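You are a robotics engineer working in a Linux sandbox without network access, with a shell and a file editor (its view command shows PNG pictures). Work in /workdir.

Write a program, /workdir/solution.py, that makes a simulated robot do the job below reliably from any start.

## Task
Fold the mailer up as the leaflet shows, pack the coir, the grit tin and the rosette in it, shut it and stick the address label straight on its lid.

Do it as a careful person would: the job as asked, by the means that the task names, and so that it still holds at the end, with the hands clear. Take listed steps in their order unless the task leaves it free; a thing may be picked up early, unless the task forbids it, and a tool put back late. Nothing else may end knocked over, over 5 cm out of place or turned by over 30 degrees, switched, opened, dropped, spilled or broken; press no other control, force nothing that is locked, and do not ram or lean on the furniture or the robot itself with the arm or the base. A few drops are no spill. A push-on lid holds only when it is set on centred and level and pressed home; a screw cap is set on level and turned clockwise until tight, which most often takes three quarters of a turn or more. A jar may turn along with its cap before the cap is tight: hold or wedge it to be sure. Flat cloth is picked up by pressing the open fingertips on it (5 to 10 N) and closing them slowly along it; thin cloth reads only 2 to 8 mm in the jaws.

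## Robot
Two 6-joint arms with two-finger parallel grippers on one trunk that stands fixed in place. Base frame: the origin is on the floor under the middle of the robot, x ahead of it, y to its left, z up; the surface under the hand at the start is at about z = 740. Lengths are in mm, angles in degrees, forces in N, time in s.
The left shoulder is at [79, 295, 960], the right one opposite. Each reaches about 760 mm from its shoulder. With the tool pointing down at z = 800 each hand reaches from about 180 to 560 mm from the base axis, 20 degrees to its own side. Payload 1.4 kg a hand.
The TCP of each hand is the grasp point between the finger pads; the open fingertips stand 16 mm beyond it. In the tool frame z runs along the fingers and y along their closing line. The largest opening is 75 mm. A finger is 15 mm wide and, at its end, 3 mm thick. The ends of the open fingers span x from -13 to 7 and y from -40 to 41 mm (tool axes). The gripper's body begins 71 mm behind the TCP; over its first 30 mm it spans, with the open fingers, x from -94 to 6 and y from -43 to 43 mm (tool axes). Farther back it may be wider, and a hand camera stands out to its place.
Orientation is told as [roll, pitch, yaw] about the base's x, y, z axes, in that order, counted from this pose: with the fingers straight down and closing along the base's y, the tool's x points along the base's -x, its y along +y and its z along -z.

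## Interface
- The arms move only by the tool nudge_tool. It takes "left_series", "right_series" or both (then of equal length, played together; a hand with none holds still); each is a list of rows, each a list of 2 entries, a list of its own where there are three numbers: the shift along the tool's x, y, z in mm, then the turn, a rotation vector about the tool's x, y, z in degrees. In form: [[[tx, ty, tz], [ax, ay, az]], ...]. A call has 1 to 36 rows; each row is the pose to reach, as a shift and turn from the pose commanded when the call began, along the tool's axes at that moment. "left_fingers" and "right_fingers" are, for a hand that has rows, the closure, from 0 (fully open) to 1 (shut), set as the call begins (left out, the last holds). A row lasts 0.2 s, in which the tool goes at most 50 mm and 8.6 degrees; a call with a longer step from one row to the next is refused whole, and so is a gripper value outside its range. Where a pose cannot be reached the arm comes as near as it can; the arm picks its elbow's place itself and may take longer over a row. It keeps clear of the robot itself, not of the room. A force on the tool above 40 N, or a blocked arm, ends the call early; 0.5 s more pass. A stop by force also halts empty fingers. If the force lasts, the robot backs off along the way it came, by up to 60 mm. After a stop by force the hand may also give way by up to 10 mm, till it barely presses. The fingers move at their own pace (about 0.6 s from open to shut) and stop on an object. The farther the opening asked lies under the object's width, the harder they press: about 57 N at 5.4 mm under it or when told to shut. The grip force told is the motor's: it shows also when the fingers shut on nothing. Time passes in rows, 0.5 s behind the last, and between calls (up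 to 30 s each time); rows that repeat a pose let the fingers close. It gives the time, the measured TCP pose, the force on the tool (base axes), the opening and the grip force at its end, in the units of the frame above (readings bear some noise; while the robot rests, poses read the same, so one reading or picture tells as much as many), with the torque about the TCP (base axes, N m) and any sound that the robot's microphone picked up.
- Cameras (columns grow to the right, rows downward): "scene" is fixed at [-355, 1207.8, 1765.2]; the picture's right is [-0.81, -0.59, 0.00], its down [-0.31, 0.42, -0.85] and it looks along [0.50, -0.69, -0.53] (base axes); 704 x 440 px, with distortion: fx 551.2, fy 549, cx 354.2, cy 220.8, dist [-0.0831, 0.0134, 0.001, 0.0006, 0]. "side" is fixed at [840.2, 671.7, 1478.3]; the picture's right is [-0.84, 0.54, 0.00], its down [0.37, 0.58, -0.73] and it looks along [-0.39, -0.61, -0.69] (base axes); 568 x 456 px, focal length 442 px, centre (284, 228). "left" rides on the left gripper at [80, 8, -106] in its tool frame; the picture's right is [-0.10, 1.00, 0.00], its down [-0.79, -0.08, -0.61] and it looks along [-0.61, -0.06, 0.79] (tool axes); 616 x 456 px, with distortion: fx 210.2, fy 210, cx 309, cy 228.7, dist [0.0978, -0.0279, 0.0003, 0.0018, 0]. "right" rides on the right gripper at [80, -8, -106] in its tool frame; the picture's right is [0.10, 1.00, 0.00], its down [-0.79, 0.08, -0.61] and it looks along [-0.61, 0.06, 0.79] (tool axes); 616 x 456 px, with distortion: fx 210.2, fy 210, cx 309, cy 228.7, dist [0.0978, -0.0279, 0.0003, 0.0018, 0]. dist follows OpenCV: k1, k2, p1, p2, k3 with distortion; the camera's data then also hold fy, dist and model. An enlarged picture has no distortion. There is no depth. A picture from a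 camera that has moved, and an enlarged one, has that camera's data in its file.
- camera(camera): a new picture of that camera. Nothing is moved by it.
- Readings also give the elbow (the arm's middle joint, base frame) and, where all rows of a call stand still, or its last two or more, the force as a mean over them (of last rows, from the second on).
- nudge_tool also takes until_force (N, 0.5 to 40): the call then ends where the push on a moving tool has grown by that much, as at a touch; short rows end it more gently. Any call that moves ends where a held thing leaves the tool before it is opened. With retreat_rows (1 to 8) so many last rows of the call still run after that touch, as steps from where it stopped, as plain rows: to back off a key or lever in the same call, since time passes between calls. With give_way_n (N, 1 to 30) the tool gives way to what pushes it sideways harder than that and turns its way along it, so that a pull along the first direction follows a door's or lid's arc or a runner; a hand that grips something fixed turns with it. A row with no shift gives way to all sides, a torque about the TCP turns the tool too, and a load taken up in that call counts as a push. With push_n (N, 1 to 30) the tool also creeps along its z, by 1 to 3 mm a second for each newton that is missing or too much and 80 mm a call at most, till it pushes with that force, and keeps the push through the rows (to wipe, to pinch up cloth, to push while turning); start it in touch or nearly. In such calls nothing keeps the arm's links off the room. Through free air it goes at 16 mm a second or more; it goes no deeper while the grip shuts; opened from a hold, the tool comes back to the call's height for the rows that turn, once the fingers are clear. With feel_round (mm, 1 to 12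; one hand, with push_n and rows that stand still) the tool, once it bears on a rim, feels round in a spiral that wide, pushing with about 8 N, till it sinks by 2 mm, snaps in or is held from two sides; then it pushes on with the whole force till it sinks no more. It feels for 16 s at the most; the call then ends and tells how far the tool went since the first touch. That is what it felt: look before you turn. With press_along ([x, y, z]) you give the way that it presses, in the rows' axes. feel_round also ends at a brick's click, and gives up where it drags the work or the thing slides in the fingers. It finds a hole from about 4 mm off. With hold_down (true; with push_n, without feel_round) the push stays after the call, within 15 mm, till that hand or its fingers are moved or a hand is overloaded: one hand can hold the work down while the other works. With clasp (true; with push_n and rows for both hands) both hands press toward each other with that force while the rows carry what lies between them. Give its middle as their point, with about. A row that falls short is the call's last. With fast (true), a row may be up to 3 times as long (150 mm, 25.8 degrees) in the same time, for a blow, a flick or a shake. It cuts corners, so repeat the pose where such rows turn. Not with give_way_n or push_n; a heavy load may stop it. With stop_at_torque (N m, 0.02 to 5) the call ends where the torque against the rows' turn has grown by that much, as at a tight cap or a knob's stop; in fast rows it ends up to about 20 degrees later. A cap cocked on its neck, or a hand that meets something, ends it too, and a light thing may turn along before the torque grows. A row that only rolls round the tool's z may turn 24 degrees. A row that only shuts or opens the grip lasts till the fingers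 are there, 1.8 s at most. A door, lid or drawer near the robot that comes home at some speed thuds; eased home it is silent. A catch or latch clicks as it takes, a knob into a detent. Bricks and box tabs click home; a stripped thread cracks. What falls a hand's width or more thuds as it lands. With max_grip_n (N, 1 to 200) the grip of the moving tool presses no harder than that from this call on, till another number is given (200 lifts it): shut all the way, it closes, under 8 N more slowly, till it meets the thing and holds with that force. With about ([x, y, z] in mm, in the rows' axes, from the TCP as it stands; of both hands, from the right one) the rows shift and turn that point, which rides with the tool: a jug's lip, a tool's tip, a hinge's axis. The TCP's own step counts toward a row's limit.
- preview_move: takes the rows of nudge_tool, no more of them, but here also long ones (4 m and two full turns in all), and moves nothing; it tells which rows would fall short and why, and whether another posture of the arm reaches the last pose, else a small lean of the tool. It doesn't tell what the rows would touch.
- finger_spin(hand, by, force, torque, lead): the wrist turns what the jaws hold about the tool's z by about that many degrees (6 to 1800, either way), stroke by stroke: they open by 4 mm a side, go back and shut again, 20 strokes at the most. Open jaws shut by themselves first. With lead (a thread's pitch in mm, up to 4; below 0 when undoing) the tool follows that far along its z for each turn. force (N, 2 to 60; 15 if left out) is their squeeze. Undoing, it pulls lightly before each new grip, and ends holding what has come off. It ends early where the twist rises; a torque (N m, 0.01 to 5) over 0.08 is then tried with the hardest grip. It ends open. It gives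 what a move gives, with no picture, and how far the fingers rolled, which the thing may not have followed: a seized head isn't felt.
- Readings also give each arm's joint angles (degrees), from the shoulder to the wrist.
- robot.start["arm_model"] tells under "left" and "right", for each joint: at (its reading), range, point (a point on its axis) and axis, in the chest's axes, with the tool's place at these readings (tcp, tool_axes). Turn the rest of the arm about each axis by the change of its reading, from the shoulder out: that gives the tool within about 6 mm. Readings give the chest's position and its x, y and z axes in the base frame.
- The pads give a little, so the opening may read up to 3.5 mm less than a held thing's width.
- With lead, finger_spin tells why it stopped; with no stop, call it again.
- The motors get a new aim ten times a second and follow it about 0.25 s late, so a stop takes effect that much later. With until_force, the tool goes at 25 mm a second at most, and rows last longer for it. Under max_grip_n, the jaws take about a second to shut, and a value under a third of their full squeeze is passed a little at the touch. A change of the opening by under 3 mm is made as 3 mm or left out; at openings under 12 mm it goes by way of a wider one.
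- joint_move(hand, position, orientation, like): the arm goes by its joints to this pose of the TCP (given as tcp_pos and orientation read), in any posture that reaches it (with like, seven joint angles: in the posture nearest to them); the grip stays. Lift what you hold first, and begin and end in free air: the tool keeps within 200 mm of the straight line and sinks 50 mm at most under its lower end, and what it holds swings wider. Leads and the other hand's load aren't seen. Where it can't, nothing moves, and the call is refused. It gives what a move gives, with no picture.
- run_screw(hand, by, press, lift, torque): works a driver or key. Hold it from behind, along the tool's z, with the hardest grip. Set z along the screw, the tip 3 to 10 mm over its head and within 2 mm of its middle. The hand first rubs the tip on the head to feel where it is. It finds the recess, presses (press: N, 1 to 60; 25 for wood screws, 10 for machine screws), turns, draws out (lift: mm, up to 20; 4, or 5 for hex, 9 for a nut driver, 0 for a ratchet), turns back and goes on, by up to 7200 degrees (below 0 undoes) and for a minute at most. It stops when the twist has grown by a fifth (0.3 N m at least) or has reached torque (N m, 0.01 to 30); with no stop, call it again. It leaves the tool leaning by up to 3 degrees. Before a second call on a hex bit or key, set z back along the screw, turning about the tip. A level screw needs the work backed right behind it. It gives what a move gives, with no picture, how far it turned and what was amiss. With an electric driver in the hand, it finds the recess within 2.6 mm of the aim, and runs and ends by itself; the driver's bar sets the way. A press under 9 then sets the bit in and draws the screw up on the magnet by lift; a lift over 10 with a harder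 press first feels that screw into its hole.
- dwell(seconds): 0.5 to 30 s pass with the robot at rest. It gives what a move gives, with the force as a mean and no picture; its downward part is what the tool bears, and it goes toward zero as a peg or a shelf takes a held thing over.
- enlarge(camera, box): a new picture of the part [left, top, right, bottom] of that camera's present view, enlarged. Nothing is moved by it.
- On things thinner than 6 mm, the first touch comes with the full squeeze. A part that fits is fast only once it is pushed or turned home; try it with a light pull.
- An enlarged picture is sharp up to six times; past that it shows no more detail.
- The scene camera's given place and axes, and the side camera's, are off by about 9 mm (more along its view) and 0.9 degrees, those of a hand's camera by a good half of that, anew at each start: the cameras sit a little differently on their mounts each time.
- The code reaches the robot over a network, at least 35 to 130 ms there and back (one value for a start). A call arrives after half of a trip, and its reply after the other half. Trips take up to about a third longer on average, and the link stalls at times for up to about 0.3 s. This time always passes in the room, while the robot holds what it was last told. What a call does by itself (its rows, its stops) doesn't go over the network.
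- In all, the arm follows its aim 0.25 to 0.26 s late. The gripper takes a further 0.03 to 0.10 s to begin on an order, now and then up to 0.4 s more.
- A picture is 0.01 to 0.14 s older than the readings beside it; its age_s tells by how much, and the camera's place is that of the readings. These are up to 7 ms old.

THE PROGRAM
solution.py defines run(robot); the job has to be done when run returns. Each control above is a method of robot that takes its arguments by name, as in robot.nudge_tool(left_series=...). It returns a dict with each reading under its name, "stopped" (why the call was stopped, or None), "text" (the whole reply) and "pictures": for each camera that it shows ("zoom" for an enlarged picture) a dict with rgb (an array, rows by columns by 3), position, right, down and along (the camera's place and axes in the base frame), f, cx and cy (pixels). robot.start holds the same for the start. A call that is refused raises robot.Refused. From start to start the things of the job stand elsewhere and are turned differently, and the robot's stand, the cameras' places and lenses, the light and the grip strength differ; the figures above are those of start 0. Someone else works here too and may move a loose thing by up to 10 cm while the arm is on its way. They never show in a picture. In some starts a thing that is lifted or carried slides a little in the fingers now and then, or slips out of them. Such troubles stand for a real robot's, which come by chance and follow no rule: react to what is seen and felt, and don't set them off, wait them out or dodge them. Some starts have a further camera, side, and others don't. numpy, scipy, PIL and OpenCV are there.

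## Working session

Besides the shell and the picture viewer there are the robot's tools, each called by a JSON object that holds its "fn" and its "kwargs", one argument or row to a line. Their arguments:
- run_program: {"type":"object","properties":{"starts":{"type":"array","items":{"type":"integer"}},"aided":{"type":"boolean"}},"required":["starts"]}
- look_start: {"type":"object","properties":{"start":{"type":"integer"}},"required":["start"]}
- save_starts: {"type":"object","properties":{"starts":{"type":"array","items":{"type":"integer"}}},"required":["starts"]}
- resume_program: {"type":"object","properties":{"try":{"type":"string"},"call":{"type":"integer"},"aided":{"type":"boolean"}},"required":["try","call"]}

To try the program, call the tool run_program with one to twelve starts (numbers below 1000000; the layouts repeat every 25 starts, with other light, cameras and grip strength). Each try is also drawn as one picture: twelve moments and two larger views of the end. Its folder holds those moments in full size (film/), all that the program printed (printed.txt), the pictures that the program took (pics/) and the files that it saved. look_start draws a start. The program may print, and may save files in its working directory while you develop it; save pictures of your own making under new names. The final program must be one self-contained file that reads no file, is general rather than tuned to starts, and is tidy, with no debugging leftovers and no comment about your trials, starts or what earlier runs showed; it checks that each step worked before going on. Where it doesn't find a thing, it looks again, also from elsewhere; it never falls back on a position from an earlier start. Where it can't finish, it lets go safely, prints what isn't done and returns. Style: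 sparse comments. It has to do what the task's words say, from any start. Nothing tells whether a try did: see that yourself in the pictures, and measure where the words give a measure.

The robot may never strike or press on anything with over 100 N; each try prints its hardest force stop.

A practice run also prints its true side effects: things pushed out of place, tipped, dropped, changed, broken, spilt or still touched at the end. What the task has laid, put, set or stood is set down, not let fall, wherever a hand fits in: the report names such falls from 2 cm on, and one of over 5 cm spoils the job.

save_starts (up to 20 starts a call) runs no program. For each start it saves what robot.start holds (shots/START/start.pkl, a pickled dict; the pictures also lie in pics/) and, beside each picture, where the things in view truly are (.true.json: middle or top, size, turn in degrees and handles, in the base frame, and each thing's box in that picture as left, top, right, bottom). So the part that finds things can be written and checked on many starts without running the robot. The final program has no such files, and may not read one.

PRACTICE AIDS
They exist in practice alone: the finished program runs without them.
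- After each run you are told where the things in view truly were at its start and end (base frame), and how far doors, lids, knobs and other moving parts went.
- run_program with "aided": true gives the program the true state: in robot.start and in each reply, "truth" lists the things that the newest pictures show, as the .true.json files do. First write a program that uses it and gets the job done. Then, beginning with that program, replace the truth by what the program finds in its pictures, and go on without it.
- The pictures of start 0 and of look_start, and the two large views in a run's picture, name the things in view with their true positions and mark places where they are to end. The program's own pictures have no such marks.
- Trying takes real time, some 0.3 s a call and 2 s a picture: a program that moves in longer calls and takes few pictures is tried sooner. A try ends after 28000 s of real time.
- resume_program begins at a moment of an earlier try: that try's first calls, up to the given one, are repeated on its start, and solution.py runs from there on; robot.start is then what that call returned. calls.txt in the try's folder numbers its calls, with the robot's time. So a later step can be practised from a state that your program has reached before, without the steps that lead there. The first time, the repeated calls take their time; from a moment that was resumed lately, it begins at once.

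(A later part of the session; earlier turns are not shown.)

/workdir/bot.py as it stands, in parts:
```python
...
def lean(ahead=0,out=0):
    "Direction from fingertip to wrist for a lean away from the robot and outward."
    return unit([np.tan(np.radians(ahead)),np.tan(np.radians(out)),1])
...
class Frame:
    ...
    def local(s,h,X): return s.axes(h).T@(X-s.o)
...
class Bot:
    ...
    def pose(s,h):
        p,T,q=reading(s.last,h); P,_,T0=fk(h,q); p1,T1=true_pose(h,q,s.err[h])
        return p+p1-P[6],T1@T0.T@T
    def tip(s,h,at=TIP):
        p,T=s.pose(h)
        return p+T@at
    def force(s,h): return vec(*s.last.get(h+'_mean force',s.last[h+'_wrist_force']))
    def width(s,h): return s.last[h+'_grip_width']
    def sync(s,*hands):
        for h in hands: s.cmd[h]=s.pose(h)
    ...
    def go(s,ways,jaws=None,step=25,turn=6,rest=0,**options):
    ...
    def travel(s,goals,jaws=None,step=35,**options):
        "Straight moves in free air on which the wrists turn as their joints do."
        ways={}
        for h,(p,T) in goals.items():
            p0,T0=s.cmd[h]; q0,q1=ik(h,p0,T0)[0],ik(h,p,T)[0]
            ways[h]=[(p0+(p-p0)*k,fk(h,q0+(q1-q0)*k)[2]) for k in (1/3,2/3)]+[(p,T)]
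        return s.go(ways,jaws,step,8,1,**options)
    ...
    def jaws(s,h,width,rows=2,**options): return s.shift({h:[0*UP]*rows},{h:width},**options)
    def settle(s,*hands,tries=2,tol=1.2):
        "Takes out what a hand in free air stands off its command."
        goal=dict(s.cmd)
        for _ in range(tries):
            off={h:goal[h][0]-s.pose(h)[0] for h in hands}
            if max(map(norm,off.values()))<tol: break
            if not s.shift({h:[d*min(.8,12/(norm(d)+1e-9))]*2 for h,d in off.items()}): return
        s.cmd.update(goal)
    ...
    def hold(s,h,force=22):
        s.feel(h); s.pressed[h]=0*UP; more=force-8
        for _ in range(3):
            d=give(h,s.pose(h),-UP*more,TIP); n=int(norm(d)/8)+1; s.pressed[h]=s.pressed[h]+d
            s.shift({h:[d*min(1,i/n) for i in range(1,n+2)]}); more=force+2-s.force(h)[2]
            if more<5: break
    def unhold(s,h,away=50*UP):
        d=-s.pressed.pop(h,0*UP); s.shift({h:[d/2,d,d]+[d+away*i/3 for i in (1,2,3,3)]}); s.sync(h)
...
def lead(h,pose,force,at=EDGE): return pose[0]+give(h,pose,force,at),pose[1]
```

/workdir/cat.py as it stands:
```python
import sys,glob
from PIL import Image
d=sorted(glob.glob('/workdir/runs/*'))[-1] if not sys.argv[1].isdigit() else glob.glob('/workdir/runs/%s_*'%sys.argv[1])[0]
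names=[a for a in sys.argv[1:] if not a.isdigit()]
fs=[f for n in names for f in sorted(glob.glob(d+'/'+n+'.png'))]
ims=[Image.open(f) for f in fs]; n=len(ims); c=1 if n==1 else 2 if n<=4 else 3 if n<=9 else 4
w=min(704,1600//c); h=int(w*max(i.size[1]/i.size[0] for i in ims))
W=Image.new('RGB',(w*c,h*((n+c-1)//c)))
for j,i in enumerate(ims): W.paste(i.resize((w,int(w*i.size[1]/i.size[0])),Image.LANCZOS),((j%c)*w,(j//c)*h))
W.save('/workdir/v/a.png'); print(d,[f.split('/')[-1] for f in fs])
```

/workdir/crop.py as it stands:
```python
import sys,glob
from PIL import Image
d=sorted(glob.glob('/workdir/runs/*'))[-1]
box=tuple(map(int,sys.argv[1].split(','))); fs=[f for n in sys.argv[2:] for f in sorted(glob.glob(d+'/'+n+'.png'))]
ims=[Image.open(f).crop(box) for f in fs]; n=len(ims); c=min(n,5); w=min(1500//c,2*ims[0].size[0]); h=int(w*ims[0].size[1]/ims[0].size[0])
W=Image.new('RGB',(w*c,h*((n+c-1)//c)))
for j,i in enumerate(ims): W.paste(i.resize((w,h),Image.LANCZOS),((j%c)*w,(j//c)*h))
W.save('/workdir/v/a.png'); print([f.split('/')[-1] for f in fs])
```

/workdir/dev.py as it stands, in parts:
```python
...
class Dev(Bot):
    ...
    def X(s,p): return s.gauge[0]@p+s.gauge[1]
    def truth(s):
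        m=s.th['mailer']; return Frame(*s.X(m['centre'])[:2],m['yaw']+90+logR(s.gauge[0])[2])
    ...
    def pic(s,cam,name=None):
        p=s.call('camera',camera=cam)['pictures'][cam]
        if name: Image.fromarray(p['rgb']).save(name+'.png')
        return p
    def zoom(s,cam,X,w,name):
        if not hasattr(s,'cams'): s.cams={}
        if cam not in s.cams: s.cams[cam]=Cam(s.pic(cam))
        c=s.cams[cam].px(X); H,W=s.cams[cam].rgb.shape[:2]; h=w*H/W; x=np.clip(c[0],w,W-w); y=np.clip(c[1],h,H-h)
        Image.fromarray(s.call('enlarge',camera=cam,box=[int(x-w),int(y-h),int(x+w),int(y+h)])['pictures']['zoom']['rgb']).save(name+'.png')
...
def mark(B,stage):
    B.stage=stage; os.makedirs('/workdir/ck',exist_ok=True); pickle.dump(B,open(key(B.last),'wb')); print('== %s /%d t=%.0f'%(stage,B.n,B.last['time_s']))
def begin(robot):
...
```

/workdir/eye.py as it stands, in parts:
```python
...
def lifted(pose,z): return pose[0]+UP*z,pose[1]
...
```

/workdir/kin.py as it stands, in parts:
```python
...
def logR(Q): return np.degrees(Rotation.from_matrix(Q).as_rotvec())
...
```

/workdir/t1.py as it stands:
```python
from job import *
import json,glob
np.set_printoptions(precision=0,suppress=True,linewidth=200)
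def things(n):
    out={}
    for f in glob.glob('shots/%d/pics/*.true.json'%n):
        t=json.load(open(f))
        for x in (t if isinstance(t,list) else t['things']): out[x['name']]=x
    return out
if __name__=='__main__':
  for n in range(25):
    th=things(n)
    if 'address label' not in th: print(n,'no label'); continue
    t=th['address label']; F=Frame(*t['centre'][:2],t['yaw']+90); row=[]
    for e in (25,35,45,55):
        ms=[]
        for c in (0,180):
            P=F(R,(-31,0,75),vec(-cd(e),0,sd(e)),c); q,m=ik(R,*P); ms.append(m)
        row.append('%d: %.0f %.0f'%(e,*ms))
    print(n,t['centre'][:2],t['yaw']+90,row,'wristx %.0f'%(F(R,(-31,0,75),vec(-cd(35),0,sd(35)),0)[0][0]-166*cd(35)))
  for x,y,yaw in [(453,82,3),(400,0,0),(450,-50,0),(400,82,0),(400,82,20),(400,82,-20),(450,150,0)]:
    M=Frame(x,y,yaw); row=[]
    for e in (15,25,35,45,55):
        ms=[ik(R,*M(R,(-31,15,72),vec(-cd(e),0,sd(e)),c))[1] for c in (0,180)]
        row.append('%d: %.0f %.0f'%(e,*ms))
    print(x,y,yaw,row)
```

{"fn": "resume_program", "kwargs": {
  "try": "122_start15",
  "call": 406,
  "aided": true
}}

```text
start 15: the program ran to its end; ended at 758 s after 28 calls; force stops 1, the hardest at 111 N; side effects: parcel label is still touched; picture: runs/130_start15/film.png
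truly, at the start (base frame, mm): mailer middle [368.0, 19.0, 741.0], turned -91.0 degrees; coir middle [482.0, 425.0, 760.0], turned -83.0 degrees; mailer inside top [372.0, 19.0, 743.0], turned -91.0 degrees; grit tin middle [398.0, 415.0, 760.0], turned -83.0 degrees; rosette middle [315.0, 407.0, 766.0], turned -83.0 degrees; address label middle [375.0, -320.0, 815.0], turned -100.0 degrees; mailer right front ear middle [269.0, -109.0, 741.0], turned to -0.0 degrees (shut 90.0, open 0.0); mailer front wall middle [269.0, 20.0, 741.0], turned to 0.0 degrees (shut 90.0, open 0.0); mailer right outer wall middle [366.0, -119.0, 741.0], turned to 0.0 degrees (shut 90.0, open 0.0); mailer right wall top middle [365.0, -157.0, 741.0], turned to 0.0 degrees (shut 90.0, open 0.0); mailer right inner wall middle [365.0, -194.0, 741.0], turned to 0.0 degrees (shut 90.0, open 0.0); mailer left front ear middle [272.0, 149.0, 741.0], turned to -0.0 degrees (shut 90.0, open 0.0); mailer right back ear middle [463.0, -111.0, 741.0], turned to 0.0 degrees (shut 90.0, open 0.0); mailer back wall middle [466.0, 18.0, 741.0], turned to -0.0 degrees (shut 90.0, open 0.0); mailer left outer wall middle [369.0, 157.0, 741.0], turned to 0.0 degrees (shut 90.0, open 0.0); goods board middle [398.0, 415.0, 744.0], turned -83.0 degrees
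truly, at the end (base frame, mm): coir middle [465.0, 376.0, 760.0], turned -60.0 degrees; address label middle [426.0, -322.0, 901.0], turned -98.0 degrees; label feeder middle [300.0, -306.0, 777.0], turned -94.0 degrees; goods board middle [398.0, 415.0, 744.0], turned -83.0 degrees; mailer left wall top middle [447.0, 182.0, 810.0], turned to 91.3 degrees (shut 90.0, open 0.0); mailer left outer wall middle [447.0, 185.0, 776.0], turned to 89.6 degrees (shut 90.0, open 0.0); mailer left lid wing middle [448.0, 174.0, 782.0], turned to 89.2 degrees (shut 90.0, open 0.0); mailer front wall middle [389.0, 78.0, 776.0], turned to 89.3 degrees (shut 90.0, open 0.0); mailer lid middle [453.0, 82.0, 808.0], turned to 91.0 degrees (shut 90.0, open 0.0); mailer right wall top middle [459.0, -18.0, 810.0], turned to 93.9 degrees (shut 90.0, open 0.0); mailer right outer wall middle [459.0, -22.0, 776.0], turned to 89.6 degrees (shut 90.0, open 0.0); mailer right inner wall middle [459.0, -15.0, 776.0], turned to 85.5 degrees (shut 90.0, open 0.0); mailer back wall middle [516.0, 85.0, 776.0], turned to 91.1 degrees (shut 90.0, open 0.0); greenhouse pane board middle [500.0, 330.0, 570.0], turned -90.0 degrees; green t-shirt middle [688.0, 534.0, 772.0], its own corners (two of the hem, then the upper outer ends) [[609.0, 529.0, 741.0], [681.0, 538.0, 741.0], [737.0, 436.0, 741.0], [633.0, 611.0, 741.0]], the middle of its top edge [772.0, 512.0, 745.0], 20% lying open
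truly, parts that move: mailer right front ear turns from 90 (shut) to 0 (open) degrees: -0 at the start, -0 to -0 on the way, -0 at the end; mailer front wall turns from 90 (shut) to 0 (open) degrees: 0 at the start, 0 to 89.3 on the way, 89.3 at the end; mailer right outer wall turns from 90 (shut) to 0 (open) degrees: 0 at the start, 0 to 89.6 on the way, 89.6 at the end; mailer right wall top turns from 90 (shut) to 0 (open) degrees: 0 at the start, 0 to 93.9 on the way, 93.9 at the end; mailer right inner wall turns from 90 (shut) to 0 (open) degrees: 0 at the start, 0 to 85.5 on the way, 85.5 at the end; mailer left front ear turns from 90 (shut) to 0 (open) degrees: -0 at the start, -0 to -0 on the way, -0 at the end; mailer right back ear turns from 90 (shut) to 0 (open) degrees: 0 at the start, 0 to 0 on the way, 0 at the end; mailer back wall turns from 90 (shut) to 0 (open) degrees: -0 at the start, -0 to 91.1 on the way, 91.1 at the end
```

```bash
cd /workdir && ./lg; python3 crop.py 200,50,520,330 'b*'
```

```text
start [-42.  -1. 150.] F [  2.   1. -26.] w0.3 label [-26.  -5. 125.] -96.0 47 [828.0, 902.0] True [348.0, -310.0, 810.0] 47 [740.0, 880.0]
1 [-42.  -1. 150.] F [  8.   3. -15.] w0.3 label [-26.  -5. 125.] -96.0 47 [828.0, 902.0] True [348.0, -310.0, 810.0] 47 [740.0, 881.0]
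2 [-39.  -2. 151.] F [  6.   1. -12.] w0.3 label [-22.  -5. 125.] -96.0 49 [828.0, 902.0] True [350.0, -310.0, 811.0] 49 [740.0, 882.0]
3 [-35.  -2. 151.] F [  5.   2. -10.] w0.3 label [-19.  -5. 125.] -96.0 50 [827.0, 902.0] True [352.0, -310.0, 811.0] 50 [740.0, 882.0]
4 [-33.  -1. 150.] F [ 4.  5. -5.] w0.3 label [-16.  -6. 124.] -96.0 52 [826.0, 902.0] True [353.0, -310.0, 811.0] 52 [740.0, 882.0]
5 [  2.  -2. 180.] F [4. 2. 1.] w0.3 label [ 22.  -6. 156.] -97.0 48 [861.0, 931.0] True [300.0, -306.0, 777.0] 0 [740.0, 815.0]
6 [  6.  -2. 182.] F [-1.  1.  3.] w0.3 label [ 27.  -5. 159.] -98.0 46 [865.0, 933.0] True [300.0, -306.0, 777.0] 0 [740.0, 815.0]
7 [  7.  -2. 181.] F [-1.  0.  3.] w0.3 label [ 30.  -5. 159.] -98.0 45 [865.0, 932.0] True [300.0, -306.0, 777.0] 0 [740.0, 815.0]
8 [ 11.  -2. 181.] F [-1. -0.  3.] w0.3 label [ 33.  -5. 159.] -98.0 43 [866.0, 931.0] True [300.0, -306.0, 777.0] 0 [740.0, 815.0]
9 [ 12.  -2. 181.] F [-1. -1.  3.] w0.3 label [ 36.  -5. 160.] -97.0 42 [868.0, 932.0] True [300.0, -306.0, 777.0] 0 [740.0, 815.0]
10 [ 15.  -2. 181.] F [-0. -0.  3.] w0.3 label [ 39.  -4. 160.] -98.0 41 [869.0, 932.0] True [300.0, -306.0, 777.0] 0 [740.0, 815.0]
11 [ 18.  -2. 181.] F [-1. -0.  4.] w0.3 label [ 42.  -5. 161.] -97.0 40 [871.0, 932.0] True [300.0, -306.0, 777.0] 0 [740.0, 815.0]
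12 [ 20.  -2. 180.] F [-1. -1.  3.] w0.3 label [ 45.  -5. 160.] -98.0 38 [871.0, 930.0] True [300.0, -306.0, 777.0] 0 [740.0, 815.0]
13 [ 23.  -3. 180.] F [ 1. -0.  3.] w0.3 label [ 48.  -5. 160.] -98.0 37 [871.0, 929.0] True [300.0, -306.0, 777.0] 0 [740.0, 815.0]
14 [ 26.  -2. 180.] F [-1. -1.  4.] w0.3 label [ 51.  -6. 161.] -98.0 36 [873.0, 929.0] True [300.0, -306.0, 777.0] 0 [740.0, 815.0]
434 757.4 s camera
['b1.png', 'b2.png', 'b3.png', 'b4.png', 'b5.png', 'b6.png', 'b7.png', 'b8.png', 'b9.png', 'ba.png', 'bb.png', 'bc.png', 'bd.png', 'be.png']
```

View /workdir/v/a.png

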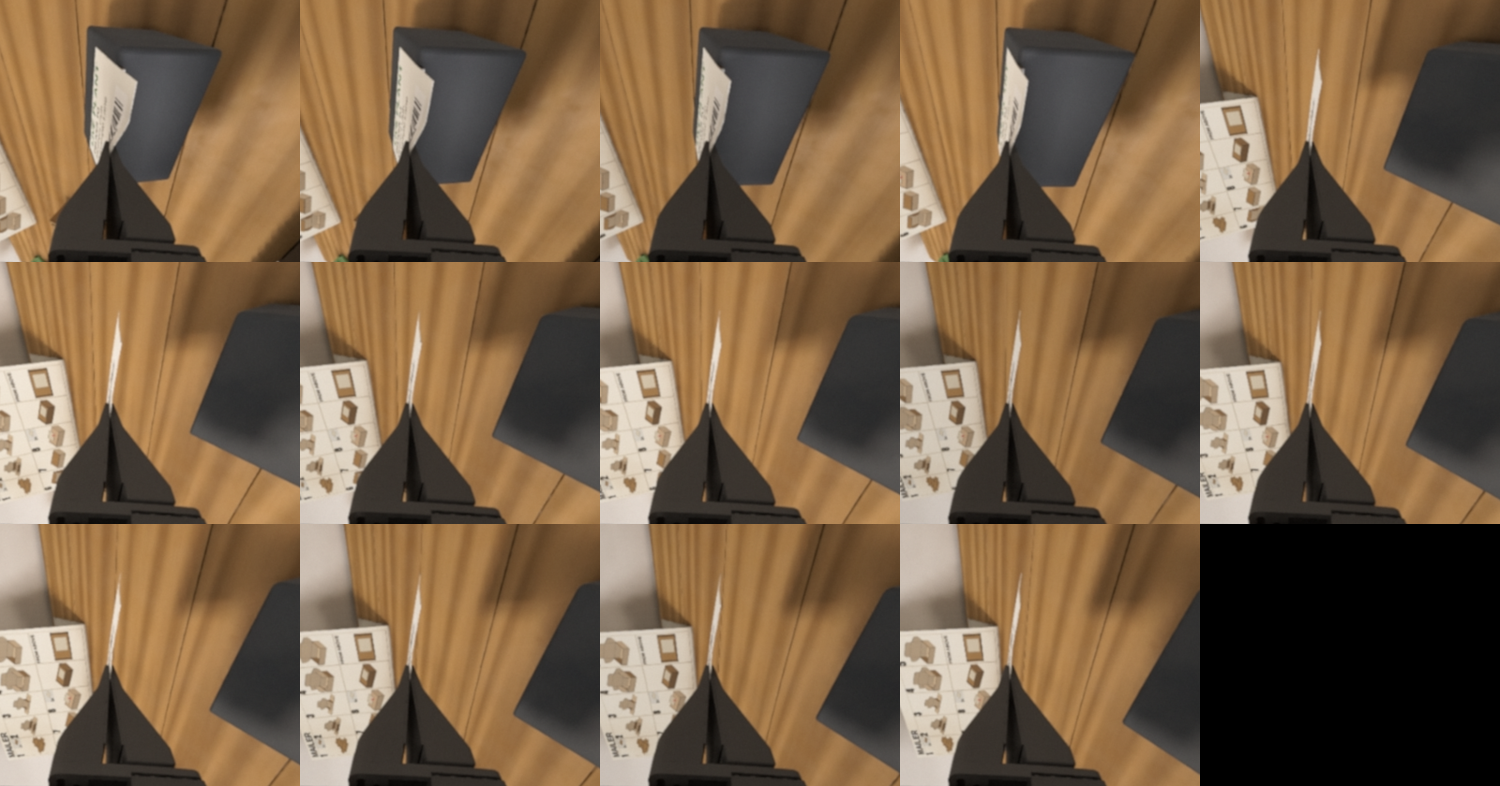

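```bash
cd /workdir && cat > t2.py <<'E'
from t1 import *
def pinch(F,th,psi,c,back=0,pull=0,depth=16):
    w=vec(-cd(th),0,sd(th)); p=vec(-15.3,0,75)+w*(31-depth); up=w*cd(psi)+vec(0,sd(psi),0); side=np.cross(vec(sd(th),0,cd(th)),up)
    return F(R,p+up*back-(pull,0,0),up,side*c)
if __name__=='__main__':
  for n in range(25):
    t=things(n)['address label']; F=Frame(*t['centre'][:2],t['yaw']+90); row=[]
    for th in (0,5,10,15,20):
        best=max((min(ik(R,*pinch(F,th,psi,c,*k))[1] for k in ((0,0),(30,0),(0,15)))-abs(psi)/30,psi,c) for psi in range(-80,81,10) for c in (1,-1))
        P=pinch(F,th,*best[1:]); q=ik(R,*P)[0]
        row.append('%d: %.0f (%d,%d) J%d'%(th,best[0]+abs(best[1])/30,*best[1:],1+np.minimum(q-LIMITS[:,0],LIMITS[:,1]-q).argmin()))
    print(n,t['centre'][:2],t['yaw']+90,' | '.join(row))
E
python3 t2.py
```

```text
0 [496.0, -267.0] -18.0 0: -8 (-30,-1) J4 | 5: 6 (-20,-1) J4 | 10: 15 (-20,-1) J5 | 15: 22 (-10,-1) J4 | 20: 30 (-10,-1) J5
1 [383.0, -396.0] 31.0 0: -0 (10,-1) J4 | 5: 3 (0,1) J5 | 10: 10 (-10,1) J5 | 15: 15 (-10,1) J5 | 20: 20 (-10,1) J5
2 [353.0, -352.0] -6.0 0: 8 (-60,1) J5 | 5: 8 (-60,1) J5 | 10: 8 (-70,1) J6 | 15: 11 (30,1) J3 | 20: 14 (30,1) J3
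3 [417.0, -331.0] 20.0 0: -1 (30,-1) J5 | 5: 3 (20,1) J5 | 10: 8 (20,1) J5 | 15: 18 (10,1) J5 | 20: 22 (10,1) J3
4 [394.0, -254.0] 29.0 0: 2 (-80,1) J5 | 5: 5 (40,-1) J6 | 10: 8 (20,1) J5 | 15: 16 (10,1) J4 | 20: 17 (10,1) J3
5 [375.0, -444.0] -29.0 0: -2 (60,-1) J5 | 5: 3 (-60,1) J4 | 10: 6 (-40,-1) J5 | 15: 15 (-30,-1) J4 | 20: 19 (-30,-1) J3
6 [437.0, -374.0] -22.0 0: -6 (-50,1) J4 | 5: 2 (-40,-1) J5 | 10: 12 (-30,-1) J4 | 15: 15 (-30,-1) J5 | 20: 23 (-20,-1) J3
7 [455.0, -295.0] -18.0 0: -7 (-40,1) J4 | 5: 4 (-30,-1) J5 | 10: 14 (-20,-1) J4 | 15: 18 (-20,-1) J5 | 20: 23 (-10,-1) J3
8 [476.0, -360.0] -5.0 0: -11 (-60,-1) J4 | 5: 2 (50,1) J5 | 10: 13 (40,1) J4 | 15: 15 (40,1) J5 | 20: 27 (30,1) J4
9 [387.0, -243.0] 14.0 0: 1 (-60,1) J5 | 5: 5 (60,-1) J4 | 10: 6 (40,1) J5 | 15: 14 (30,1) J4 | 20: 17 (30,1) J3
10 [379.0, -363.0] 8.0 0: 5 (-80,1) J5 | 5: 6 (-80,1) J5 | 10: 9 (40,1) J5 | 15: 13 (20,1) J5 | 20: 17 (20,1) J5
11 [365.0, -290.0] 11.0 0: 7 (50,-1) J4 | 5: 11 (50,-1) J6 | 10: 9 (50,1) J5 | 15: 11 (30,1) J5 | 20: 15 (30,1) J5
12 [439.0, -302.0] 23.0 0: -9 (40,-1) J4 | 5: 4 (20,1) J4 | 10: 10 (20,1) J5 | 15: 21 (10,1) J4 | 20: 25 (10,1) J3
13 [503.0, -289.0] 11.0 0: -10 (40,1) J4 | 5: 7 (40,1) J5 | 10: 14 (30,1) J4 | 15: 20 (30,1) J5 | 20: 27 (20,1) J4
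14 [467.0, -310.0] 10.0 0: -11 (50,-1) J4 | 5: 3 (40,1) J5 | 10: 13 (30,1) J4 | 15: 16 (30,1) J5 | 20: 27 (20,1) J4
15 [375.0, -320.0] -10.0 0: 6 (-50,1) J5 | 5: 6 (70,-1) J4 | 10: 7 (-30,-1) J4 | 15: 12 (-30,-1) J5 | 20: 16 (-30,-1) J5
16 [423.0, -392.0] 21.0 0: -11 (30,-1) J4 | 5: 4 (10,1) J5 | 10: 10 (0,1) J4 | 15: 19 (0,1) J5 | 20: 24 (0,1) J5
17 [401.0, -362.0] -29.0 0: 1 (-40,1) J4 | 5: 3 (-30,-1) J5 | 10: 10 (-20,-1) J5 | 15: 14 (-20,-1) J5 | 20: 18 (-20,-1) J5
18 [375.0, -330.0] 26.0 0: 2 (20,-1) J5 | 5: 9 (30,-1) J6 | 10: 8 (10,1) J5 | 15: 15 (0,1) J3 | 20: 18 (10,1) J5
19 [445.0, -405.0] -36.0 0: -10 (-40,1) J4 | 5: 3 (-30,-1) J5 | 10: 13 (-20,-1) J5 | 15: 17 (-20,-1) J5 | 20: 26 (-10,-1) J3
20 [507.0, -331.0] -28.0 0: -4 (-30,-1) J4 | 5: 10 (-20,-1) J4 | 10: 14 (-20,-1) J5 | 15: 26 (-10,-1) J4 | 20: 30 (-10,-1) J5
21 [378.0, -398.0] -3.0 0: 1 (40,-1) J5 | 5: 5 (50,-1) J4 | 10: 7 (30,1) J5 | 15: 15 (20,1) J3 | 20: 19 (20,1) J3
22 [390.0, -333.0] -22.0 0: 4 (-40,1) J5 | 5: 4 (-40,-1) J5 | 10: 10 (-20,-1) J4 | 15: 14 (-20,-1) J5 | 20: 18 (-20,-1) J5
23 [451.0, -321.0] -10.0 0: -8 (70,-1) J4 | 5: 5 (-40,-1) J4 | 10: 8 (-40,-1) J5 | 15: 18 (-30,-1) J4 | 20: 21 (-30,-1) J5
24 [450.0, -422.0] 6.0 0: -12 (30,1) J4 | 5: 5 (20,1) J4 | 10: 12 (20,1) J5 | 15: 22 (10,1) J4 | 20: 27 (10,1) J5
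```

```bash
cd /workdir && cat > solution.py <<'E'
import sys; sys.path.insert(0,'/workdir')
from dev import *
from job import *
from t2 import pinch
def run(robot):
    B=begin(robot); M=B.truth()
    t=B.th['address label']; c=B.X(t['centre']); F=Frame(c[0],c[1],t['yaw']+90+logR(B.gauge[0])[2]); B.F=F
    def s(tag,z=None):
        t=B.th['address label']; f=B.th['label feeder']; n=F.R.T@B.pose(R)[1][:,1]; print(tag,F.local(R,B.tip(R)).round(),'th %.1f'%np.degrees(np.arctan(n[0]/n[2])),'F',B.force(R).round(),'w%.1f'%B.width(R),'label',F.local(R,B.X(t['centre'])).round(),t['yaw'],t['tilt'],t['foot_top_z'],'address label' in B.fresh,f['centre'],f['tilt'])
        if z: B.pic(R,z)
    P=lambda th,back=0,pull=0: pinch(F,th,30,1,back,pull)
    B.travel({R:lifted(P(30,50),40)},{R:40}); B.travel({R:P(28,35)}); B.settle(R); s('near')
    B.go({R:P(28)},step=10,rest=1); B.settle(R); s('in','a1')
    B.go({R:P(28)},{R:16},rest=2); B.go({R:P(28)},{R:0},rest=5); s('shut','a2')
    mark(B,'pinched')
    for i,th in enumerate((28,25,22,20,18,16,14,12,10,8)):
        B.go({R:lead(R,P(th),F.R@(-8,0,1),TIP)},step=4,turn=4,rest=3); s(th,"b%d"%i)
    for f in (10,13,16):
        B.go({R:lead(R,P(8),F.R@(-f,0,1),TIP)},step=4,turn=4,rest=3); s(f)
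    mark(B,'peeled')
E

```

```text
(no output)
```

{"fn": "resume_program", "kwargs": {
  "try": "125_start13",
  "call": 28,
  "aided": true
}}

```text
start 13: the program ran to its end; ended at 72 s after 33 calls; force stops 0; side effects: parcel label is still touched; picture: runs/131_start13/film.png
truly, at the start (base frame, mm): mailer middle [409.0, 68.0, 741.0], turned -92.0 degrees; coir middle [368.0, 440.0, 760.0], turned 103.0 degrees; mailer inside top [413.0, 68.0, 743.0], turned -92.0 degrees; grit tin middle [451.0, 459.0, 760.0], turned 103.0 degrees; rosette middle [533.0, 477.0, 766.0], turned 103.0 degrees; address label middle [503.0, -289.0, 815.0], turned -79.0 degrees; label feeder middle [539.0, -282.0, 777.0], turned -79.0 degrees; mailer right inner wall middle [403.0, -145.0, 741.0], turned to 0.0 degrees (shut 90.0, open 0.0); goods board middle [451.0, 459.0, 744.0], turned 103.0 degrees; mailer right wall top middle [404.0, -107.0, 741.0], turned to 0.0 degrees (shut 90.0, open 0.0); mailer right front ear middle [308.0, -58.0, 741.0], turned to -0.0 degrees (shut 90.0, open 0.0); mailer right outer wall middle [405.0, -70.0, 741.0], turned to 0.0 degrees (shut 90.0, open 0.0); mailer right back ear middle [502.0, -63.0, 741.0], turned to 0.0 degrees (shut 90.0, open 0.0); mailer left inner wall middle [415.0, 281.0, 741.0], turned to 0.0 degrees (shut 90.0, open 0.0)
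truly, at the end (base frame, mm): mailer middle [409.0, 68.0, 741.0], turned -92.0 degrees; coir middle [368.0, 440.0, 760.0], turned 103.0 degrees; mailer inside top [413.0, 68.0, 743.0], turned -92.0 degrees; grit tin middle [451.0, 459.0, 760.0], turned 103.0 degrees; rosette middle [533.0, 477.0, 766.0], turned 103.0 degrees; address label middle [495.0, -283.0, 817.0], turned -79.0 degrees; label feeder middle [537.0, -283.0, 777.0], turned -80.0 degrees; mailer right inner wall middle [403.0, -145.0, 741.0], turned to 0.0 degrees (shut 90.0, open 0.0); mailer left front ear middle [315.0, 200.0, 741.0], turned to -0.0 degrees (shut 90.0, open 0.0); mailer right wall top middle [404.0, -107.0, 741.0], turned to 0.0 degrees (shut 90.0, open 0.0); mailer left inner wall middle [415.0, 281.0, 741.0], turned to 0.0 degrees (shut 90.0, open 0.0); mailer left wall top middle [414.0, 244.0, 741.0], turned to 0.0 degrees (shut 90.0, open 0.0); mailer left outer wall middle [413.0, 206.0, 741.0], turned to 0.0 degrees (shut 90.0, open 0.0); mailer right outer wall middle [405.0, -70.0, 741.0], turned to 0.0 degrees (shut 90.0, open 0.0); mailer right back ear middle [502.0, -63.0, 741.0], turned to 0.0 degrees (shut 90.0, open 0.0); goods board middle [451.0, 459.0, 744.0], turned 103.0 degrees
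truly, parts that move: mailer right inner wall turns from 90 (shut) to 0 (open) degrees: 0 at the start, 0 to 0 on the way, 0 at the end; mailer right wall top turns from 90 (shut) to 0 (open) degrees: 0 at the start, 0 to 0 on the way, 0 at the end; mailer right front ear turns from 90 (shut) to 0 (open) degrees: -0 at the start, -0 to -0 on the way, -0 at the end; mailer right outer wall turns from 90 (shut) to 0 (open) degrees: 0 at the start, 0 to 0 on the way, 0 at the end; mailer right back ear turns from 90 (shut) to 0 (open) degrees: 0 at the start, 0 to 0 on the way, 0 at the end; mailer left inner wall turns from 90 (shut) to 0 (open) degrees: 0 at the start, 0 to 0 on the way, 0 at the end; mailer left front ear turns from 90 (shut) to 0 (open) degrees: -0 at the start, -0 to -0 on the way, -0 at the end; mailer left wall top turns from 90 (shut) to 0 (open) degrees: 0 at the start, 0 to 0 on the way, 0 at the end
```

```bash
cd /workdir && ./lg
```

```text
near [-55.  18.  95.] th 28.2 F [ 2.  0. -3.] w40.2 label [ 0.  0. 75.] -79.0 0 [814.0, 816.0] True [539.0, -282.0, 777.0] 0
in [-28.  -0.  82.] th 27.9 F [-4.  1.  4.] w40.2 label [ 0.  0. 75.] -79.0 0 [814.0, 816.0] True [539.0, -282.0, 777.0] 0
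shut [-29.   0.  81.] th 27.6 F [-5.  1.  2.] w0.4 label [ 0.  0. 82.] -79.0 0 [814.0, 830.0] True [539.0, -282.0, 777.0] 0
== pinched /38 t=50
28 [-29.  -0.  81.] th 27.0 F [ 8. -4.  0.] w0.4 label [ 0.  0. 82.] -79.0 0 [814.0, 830.0] True [539.0, -282.0, 777.0] 0
25 [-30.  -0.  79.] th 24.9 F [ 3. -2.  3.] w0.4 label [-1. -0. 81.] -79.0 0 [814.0, 829.0] True [539.0, -282.0, 777.0] 0
22 [-30.  -1.  79.] th 22.2 F [ 3. -2.  4.] w0.4 label [-1. -0. 81.] -79.0 0 [814.0, 828.0] True [539.0, -282.0, 777.0] 0
20 [-30.  -1.  79.] th 20.6 F [ 4. -2.  3.] w0.4 label [-1. -0. 81.] -79.0 0 [814.0, 827.0] True [539.0, -282.0, 777.0] 0
18 [-30.  -0.  79.] th 18.7 F [ 3. -1.  4.] w0.4 label [-1. -0. 80.] -79.0 0 [814.0, 826.0] True [539.0, -282.0, 777.0] 0
16 [-33.  -5.  80.] th 16.2 F [ 1. -1.  5.] w0.4 label [-4. -5. 81.] -78.0 3 [815.0, 827.0] True [539.0, -282.0, 777.0] 0
14 [-35.  -6.  79.] th 14.1 F [ 0. -1.  4.] w0.4 label [-5. -6. 80.] -78.0 2 [815.0, 825.0] True [539.0, -282.0, 777.0] 0
12 [-35.  -7.  79.] th 12.3 F [ 0. -1.  4.] w0.4 label [-6. -7. 79.] -78.0 2 [815.0, 824.0] True [539.0, -282.0, 777.0] 0
10 [-35.  -7.  77.] th 9.8 F [-0. -1.  4.] w0.4 label [-6. -7. 78.] -78.0 0 [815.0, 821.0] True [539.0, -282.0, 777.0] 0
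8 [-35.  -7.  77.] th 7.8 F [ 0. -1.  4.] w0.4 label [-6. -7. 77.] -78.0 0 [815.0, 820.0] True [539.0, -282.0, 777.0] 0
10 [-36.  -7.  76.] th 7.7 F [ 6. -2.  1.] w0.4 label [-6. -7. 77.] -78.0 0 [815.0, 820.0] True [539.0, -282.0, 777.0] 0
13 [-36.  -7.  76.] th 7.9 F [ 8. -1. -0.] w0.4 label [-6. -7. 77.] -78.0 0 [815.0, 820.0] True [539.0, -282.0, 777.0] 0
16 [-38.  -8.  76.] th 8.2 F [10. -1.  0.] w0.4 label [-7. -7. 77.] -79.0 0 [815.0, 820.0] True [537.0, -283.0, 777.0] 0
== peeled /61 t=72
61 71.6 s nudge_tool
```

```bash
cd /workdir && cat >> job.py <<'E'
def label_pose(F,grip,tilt,z,back=0,a=0):
    "The right hand on the label's free end, which is bent up by tilt; z is the height of the bend."
    slew,side=grip; end=vec(-cd(tilt),0,sd(tilt)); up=end*cd(slew)+(0,sd(slew),0)
    return F(R,vec(a-15.3,0,z)+end*15+up*back,up,np.cross((sd(tilt),0,cd(tilt)),up)*side)
def margin(h,*poses): return min(ik(h,*pose)[1] for pose in poses)
def label_watch(B,F):  #D
    def s(tag,h=R):  #D
        t=B.th['address label']; f=B.th['label feeder']; n=F.R.T@B.pose(R)[1][:,1]; T=B.truth()  #D
        print(tag,F.local(R,B.tip(h)).round(),'th %.1f'%np.degrees(np.arctan(n[0]/n[2])),'F',B.force(h).round(),'w%.1f'%B.width(h),'label',F.local(R,B.X(t['centre'])).round(),t['yaw'],t['tilt'],t['foot_top_z'],'address label' in B.fresh,f['centre'][:2],'M',F.local(R,T.o)[:2],B.th['mailer']['yaw'])  #D
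    return s  #D
def peel(B,F,M):
    s=label_watch(B,F)
    def room(grip): return min(margin(R,*[label_pose(F,grip,*v) for v in [(12,75,35),(12,75),(12,95,0,-10)]]),margin(R,label_pose(M,grip,22,72)))-abs(grip[0])/15
    grip=max([(slew,side) for slew in range(-50,51,5) for side in (1,-1)],key=room); P=lambda *v: label_pose(F,grip,*v); print(grip,room(grip))
    B.travel({R:P(40,110,40)},{R:36}); B.travel({R:P(12,75,35)}); B.settle(R); s('near')
    B.go({R:P(12,75)},step=10,rest=1); B.settle(R); s('in')
    B.jaws(R,14); B.jaws(R,0,rows=4); s('shut')
    B.go({R:[P(12,95,0,-10),P(12,125,0,-10)]},step=10,rest=1); s('up')
    B.travel({R:P(25,150,0,-10)}); s('up')
    return grip
def stick(B,M,grip):
    s=label_watch(B,M); P=lambda *v: label_pose(M,grip,*v)
    B.travel({R:P(22,130)}); B.settle(R); s('over'); B.pic(R,'b1'); B.pic(L,'b2')
    for z,a in [(110,3),(100,3),(94,3),(88,2),(82,0),(76,-2),(73,-3),(71,-3)]:
        B.go({R:P(22,z,0,a)},step=4,rest=2); s(z)
        if z in (94,82,71): B.zoom('scene',M.o+UP*70,50,'a%d'%(100-z+10))
    mark(B,'laid')
    Q=lambda a,b,z: M(L,(a,b,z),lean(0,15),0)
    B.travel({L:Q(15,15,110)},{L:0}); B.go({L:Q(15,15,78)},rest=1); B.hold(L,12); s('held',L); B.zoom('scene',M.o+UP*70,50,'a50')
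    B.jaws(R,8); s('open')
    for back in (5,10,15,22,40):
        B.go({R:P(22,73,back,-3)},step=5,rest=1); s(back)
    B.zoom('scene',M.o+UP*70,50,'a60')
    B.unhold(L); s('free',L); B.zoom('scene',M.o+UP*70,50,'a70')
E
cat > solution.py <<'E'
import sys; sys.path.insert(0,'/workdir')
from dev import *
from job import *
def run(robot):
    B=begin(robot); M=B.truth()
    t=B.th['address label']; c=B.X(t['centre']); F=Frame(c[0],c[1],t['yaw']+90+logR(B.gauge[0])[2]); B.F=F
    B.grip=peel(B,F,M); mark(B,'peeled')
    stick(B,M,B.grip); mark(B,'stuck')
E

```

```text
(no output)
```

{"fn": "resume_program", "kwargs": {
  "try": "130_start15",
  "call": 386,
  "aided": true
}}

```text
start 15: the program crashed; ended at 743 s after 23 calls; force stops 0; side effects: parcel right roll is still touched; picture: runs/132_start15/film.png
truly, at the start (base frame, mm): mailer middle [368.0, 19.0, 741.0], turned -91.0 degrees; coir middle [482.0, 425.0, 760.0], turned -83.0 degrees; mailer inside top [372.0, 19.0, 743.0], turned -91.0 degrees; grit tin middle [398.0, 415.0, 760.0], turned -83.0 degrees; rosette middle [315.0, 407.0, 766.0], turned -83.0 degrees; address label middle [375.0, -320.0, 815.0], turned -100.0 degrees; mailer right front ear middle [269.0, -109.0, 741.0], turned to -0.0 degrees (shut 90.0, open 0.0); mailer front wall middle [269.0, 20.0, 741.0], turned to 0.0 degrees (shut 90.0, open 0.0); mailer right outer wall middle [366.0, -119.0, 741.0], turned to 0.0 degrees (shut 90.0, open 0.0); mailer right wall top middle [365.0, -157.0, 741.0], turned to 0.0 degrees (shut 90.0, open 0.0); mailer right inner wall middle [365.0, -194.0, 741.0], turned to 0.0 degrees (shut 90.0, open 0.0); mailer left front ear middle [272.0, 149.0, 741.0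], turned to -0.0 degrees (shut 90.0, open 0.0); mailer right back ear middle [463.0, -111.0, 741.0], turned to 0.0 degrees (shut 90.0, open 0.0); mailer back wall middle [466.0, 18.0, 741.0], turned to -0.0 degrees (shut 90.0, open 0.0); mailer left outer wall middle [369.0, 157.0, 741.0], turned to 0.0 degrees (shut 90.0, open 0.0); goods board middle [398.0, 415.0, 744.0], turned -83.0 degrees
truly, at the end (base frame, mm): mailer middle [456.0, 85.0, 741.0], turned -85.0 degrees; coir middle [465.0, 376.0, 760.0], turned -60.0 degrees; address label middle [375.0, -320.0, 815.0], turned -100.0 degrees; mailer lid middle [457.0, 85.0, 808.0], turned to 91.0 degrees (shut 90.0, open 0.0); mailer tuck flap middle [395.0, 80.0, 775.0], turned to 88.6 degrees (shut 90.0, open 0.0); mailer front wall middle [392.0, 80.0, 776.0], turned to 89.3 degrees (shut 90.0, open 0.0); mailer right wall top middle [464.0, -14.0, 810.0], turned to 93.8 degrees (shut 90.0, open 0.0); mailer right lid wing middle [464.0, -7.0, 782.0], turned to 89.2 degrees (shut 90.0, open 0.0); mailer right front ear middle [429.0, -17.0, 775.0], turned to 90.0 degrees (shut 90.0, open 0.0); mailer right inner wall middle [464.0, -11.0, 776.0], turned to 85.6 degrees (shut 90.0, open 0.0); mailer left wall top middle [448.0, 185.0, 810.0], turned to 91.3 degrees (shut 90.0, open 0.0); mailer back wall middle [519.0, 90.0, 776.0], turned to 91.1 degrees (shut 90.0, open 0.0); mailer right outer wall middle [464.0, -18.0, 776.0], turned to 90.4 degrees (shut 90.0, open 0.0); mailer left lid wing middle [450.0, 177.0, 782.0], turned to 89.2 degrees (shut 90.0, open 0.0); mailer left front ear middle [413.0, 182.0, 775.0], turned to 89.6 degrees (shut 90.0, open 0.0); mailer left inner wall middle [449.0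, 181.0, 776.0], turned to 88.1 degrees (shut 90.0, open 0.0)
truly, parts that move: mailer right front ear turns from 90 (shut) to 0 (open) degrees: -0 at the start, -0 to 90 on the way, 90 at the end; mailer front wall turns from 90 (shut) to 0 (open) degrees: 0 at the start, 0 to 89.3 on the way, 89.3 at the end; mailer right outer wall turns from 90 (shut) to 0 (open) degrees: 0 at the start, 0 to 90.4 on the way, 90.4 at the end; mailer right wall top turns from 90 (shut) to 0 (open) degrees: 0 at the start, 0 to 93.9 on the way, 93.8 at the end; mailer right inner wall turns from 90 (shut) to 0 (open) degrees: 0 at the start, 0 to 85.6 on the way, 85.6 at the end; mailer left front ear turns from 90 (shut) to 0 (open) degrees: -0 at the start, -0 to 89.6 on the way, 89.6 at the end; mailer right back ear turns from 90 (shut) to 0 (open) degrees: 0 at the start, 0 to 0 on the way, 0 at the end; mailer back wall turns from 90 (shut) to 0 (open) degrees: -0 at the start, -0 to 91.1 on the way, 91.1 at the end
Traceback (most recent call last):
  File "solution.py", line 8, in run
    stick(B,M,B.grip); mark(B,'stuck')
    ~~~~~^^^^^^^^^^^^
  File "/workdir/job.py", line 159, in stick
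    mark(B,'laid')
    ^^^^
NameError: name 'mark' is not defined. Did you mean: 'park'?
```

```bash
cd /workdir && ./lg; python3 cat.py 'b?' 'a??'
```

```text
(45, 1) 3.4543018226469115
    #388 right hand out of reach, approached as far as the .. (row 6: the arm would meet the robot's body; short by 11.0 mm and 5.0 degrees)
near [-58.  25.  95.] th 18.2 F [1. 1. 3.] w35.7 label [ 0.  0. 75.] -100.0 0 [814.0, 816.0] True [412.0, -327.0] M [   7.  -409.4] -87.0
    #389 right hand out of reach, approached as far as the .. (row 1: the arm would meet the robot's body; short by 8.0 mm and 1.0 degrees)
in [-57.  24.  94.] th 17.4 F [-0. -1. -1.] w35.7 label [ 0.  0. 75.] -100.0 0 [814.0, 816.0] True [412.0, -327.0] M [   7.  -409.4] -87.0
shut [-55.  25.  94.] th 17.2 F [-0. -0.  3.] w0.0 label [ 0.  0. 75.] -100.0 0 [814.0, 816.0] True [412.0, -327.0] M [   7.  -409.4] -87.0
    #392 right hand out of reach, approached as far as the .. (row 1: the arm would meet the robot's body; short by 10.0 mm and 2.0 degrees)
up [-55.  25.  94.] th 17.2 F [-1. -0.  4.] w0.0 label [ 0.  0. 75.] -100.0 0 [814.0, 816.0] True [412.0, -327.0] M [   7.  -409.4] -87.0
up [-38.   1. 160.] th 23.5 F [ 1. -4. -4.] w0.0 label [ 0.  0. 75.] -100.0 0 [814.0, 816.0] True [412.0, -327.0] M [   7.  -409.4] -87.0
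== peeled /393 t=724
over [-29.   0. 136.] th 21.8 F [-3. -2.  6.] w0.0 label [-99. 397.  75.] -100.0 0 [814.0, 816.0] True [412.0, -327.0] M [0. 0.] -87.0
110 [-24.   1. 114.] th 21.7 F [-3. -1.  5.] w0.0 label [-99. 397.  75.] -100.0 0 [814.0, 816.0] True [412.0, -327.0] M [0. 0.] -87.0
100 [-24.   0. 105.] th 21.8 F [-3. -1.  4.] w0.0 label [-99. 397.  75.] -100.0 0 [814.0, 816.0] True [412.0, -327.0] M [0. 0.] -87.0
94 [-23.  -0. 105.] th 20.8 F [-3. -2.  7.] w0.0 label [-99. 397.  75.] -100.0 0 [814.0, 816.0] True [412.0, -327.0] M [0. 0.] -86.0
88 [-23.  -2. 107.] th 19.3 F [-2. -2.  8.] w0.0 label [-99. 397.  75.] -100.0 0 [814.0, 816.0] True [412.0, -327.0] M [ 2.  -0.9] -86.0
82 [-23.  -3. 109.] th 17.8 F [-3. -3. 11.] w0.0 label [-99. 397.  75.] -100.0 0 [814.0, 816.0] True [412.0, -327.0] M [ 2.1 -1.9] -86.0
76 [-24.  -3. 111.] th 16.3 F [-4. -4. 13.] w0.0 label [-99. 397.  75.] -100.0 0 [814.0, 816.0] True [412.0, -327.0] M [ 3.1 -1.8] -86.0
73 [-24.  -3. 112.] th 15.5 F [-4. -5. 14.] w0.0 label [-99. 397.  75.] -100.0 0 [814.0, 816.0] True [412.0, -327.0] M [ 3.1 -1.8] -86.0
71 [-24.  -4. 112.] th 15.0 F [-4. -5. 15.] w0.0 label [-99. 397.  75.] -100.0 0 [814.0, 816.0] True [412.0, -327.0] M [ 3.2 -2.8] -85.0
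  File "solution.py", line 8, in run
    stick(B,M,B.grip); mark(B,'stuck')
    ~~~~~^^^^^^^^^^^^
  File "/workdir/job.py", line 159, in stick
    mark(B,'laid')
    ^^^^
NameError: name 'mark' is not defined. Did you mean: 'park'?
409 743.0 s enlarge
/workdir/runs/132_start15 ['b1.png', 'b2.png', 'a16.png', 'a28.png', 'a39.png']
```

View /workdir/v/a.png

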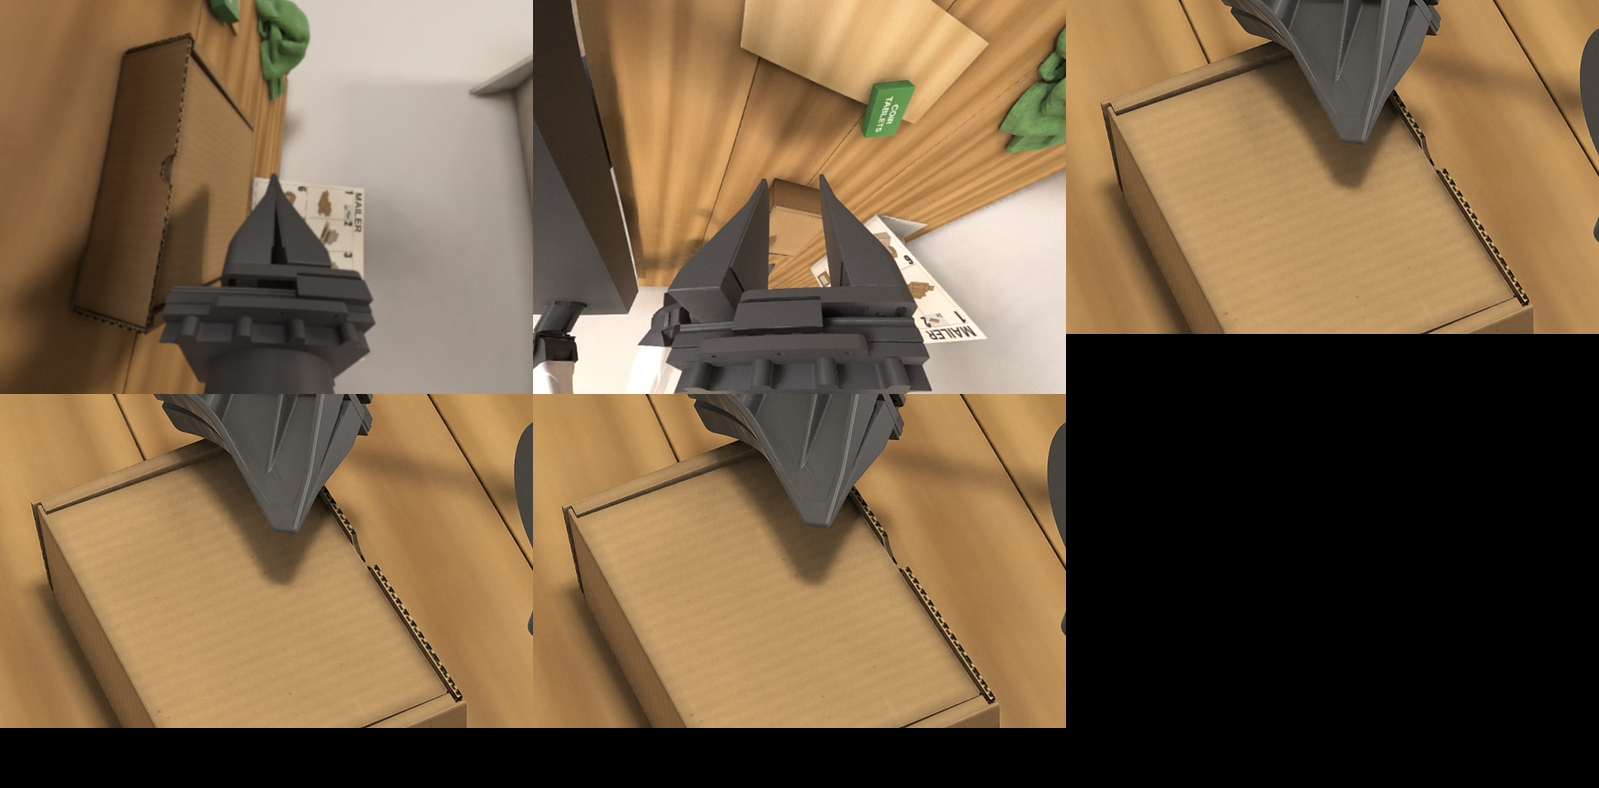

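```bash
cd /workdir && cat > solution.py <<'E'
import sys; sys.path.insert(0,'/workdir')
from dev import *
from job import *
import os
def run(robot):
    B=begin(robot); os.chdir('/workdir'); from t1 import things; TH=[things(n)['address label'] for n in range(25)]
    B.err={h:np.zeros(18) for h in SG}; B.sync(L,R); out=[]; first=True
    for n,t in enumerate(TH):
        F=Frame(*t['centre'][:2],t['yaw']+90); row=[]
        for side in (1,-1):
            for slew in range(-90,91,10):
                P=label_pose(F,(slew,side),14,75,5); m=ik(R,*P)[1]
                if m<1: continue
                p0,T0=B.cmd[R]; q0,q1=ik(R,p0,T0)[0],ik(R,*P)[0]
                rows=[fk(R,q0+(q1-q0)*k) for k in (.2,.4,.6,.8,1)]; rows=[(Pp[6]+UP*(60*(1-k)),T) for k,(Pp,A,T) in zip((.2,.4,.6,.8,1),rows)]
                r=robot.preview_move(right_series=[[(T0.T@(p-p0)).round(2).tolist(),logR(T0.T@T).round(2).tolist()] for p,T in rows])
                out.append((n,side,slew,m,P,r['text']))
                if first: print(r.keys(),r['text']); first=False
    pickle.dump(out,open('/workdir/v/probe.pkl','wb'))
E

```

```text
(no output)
```

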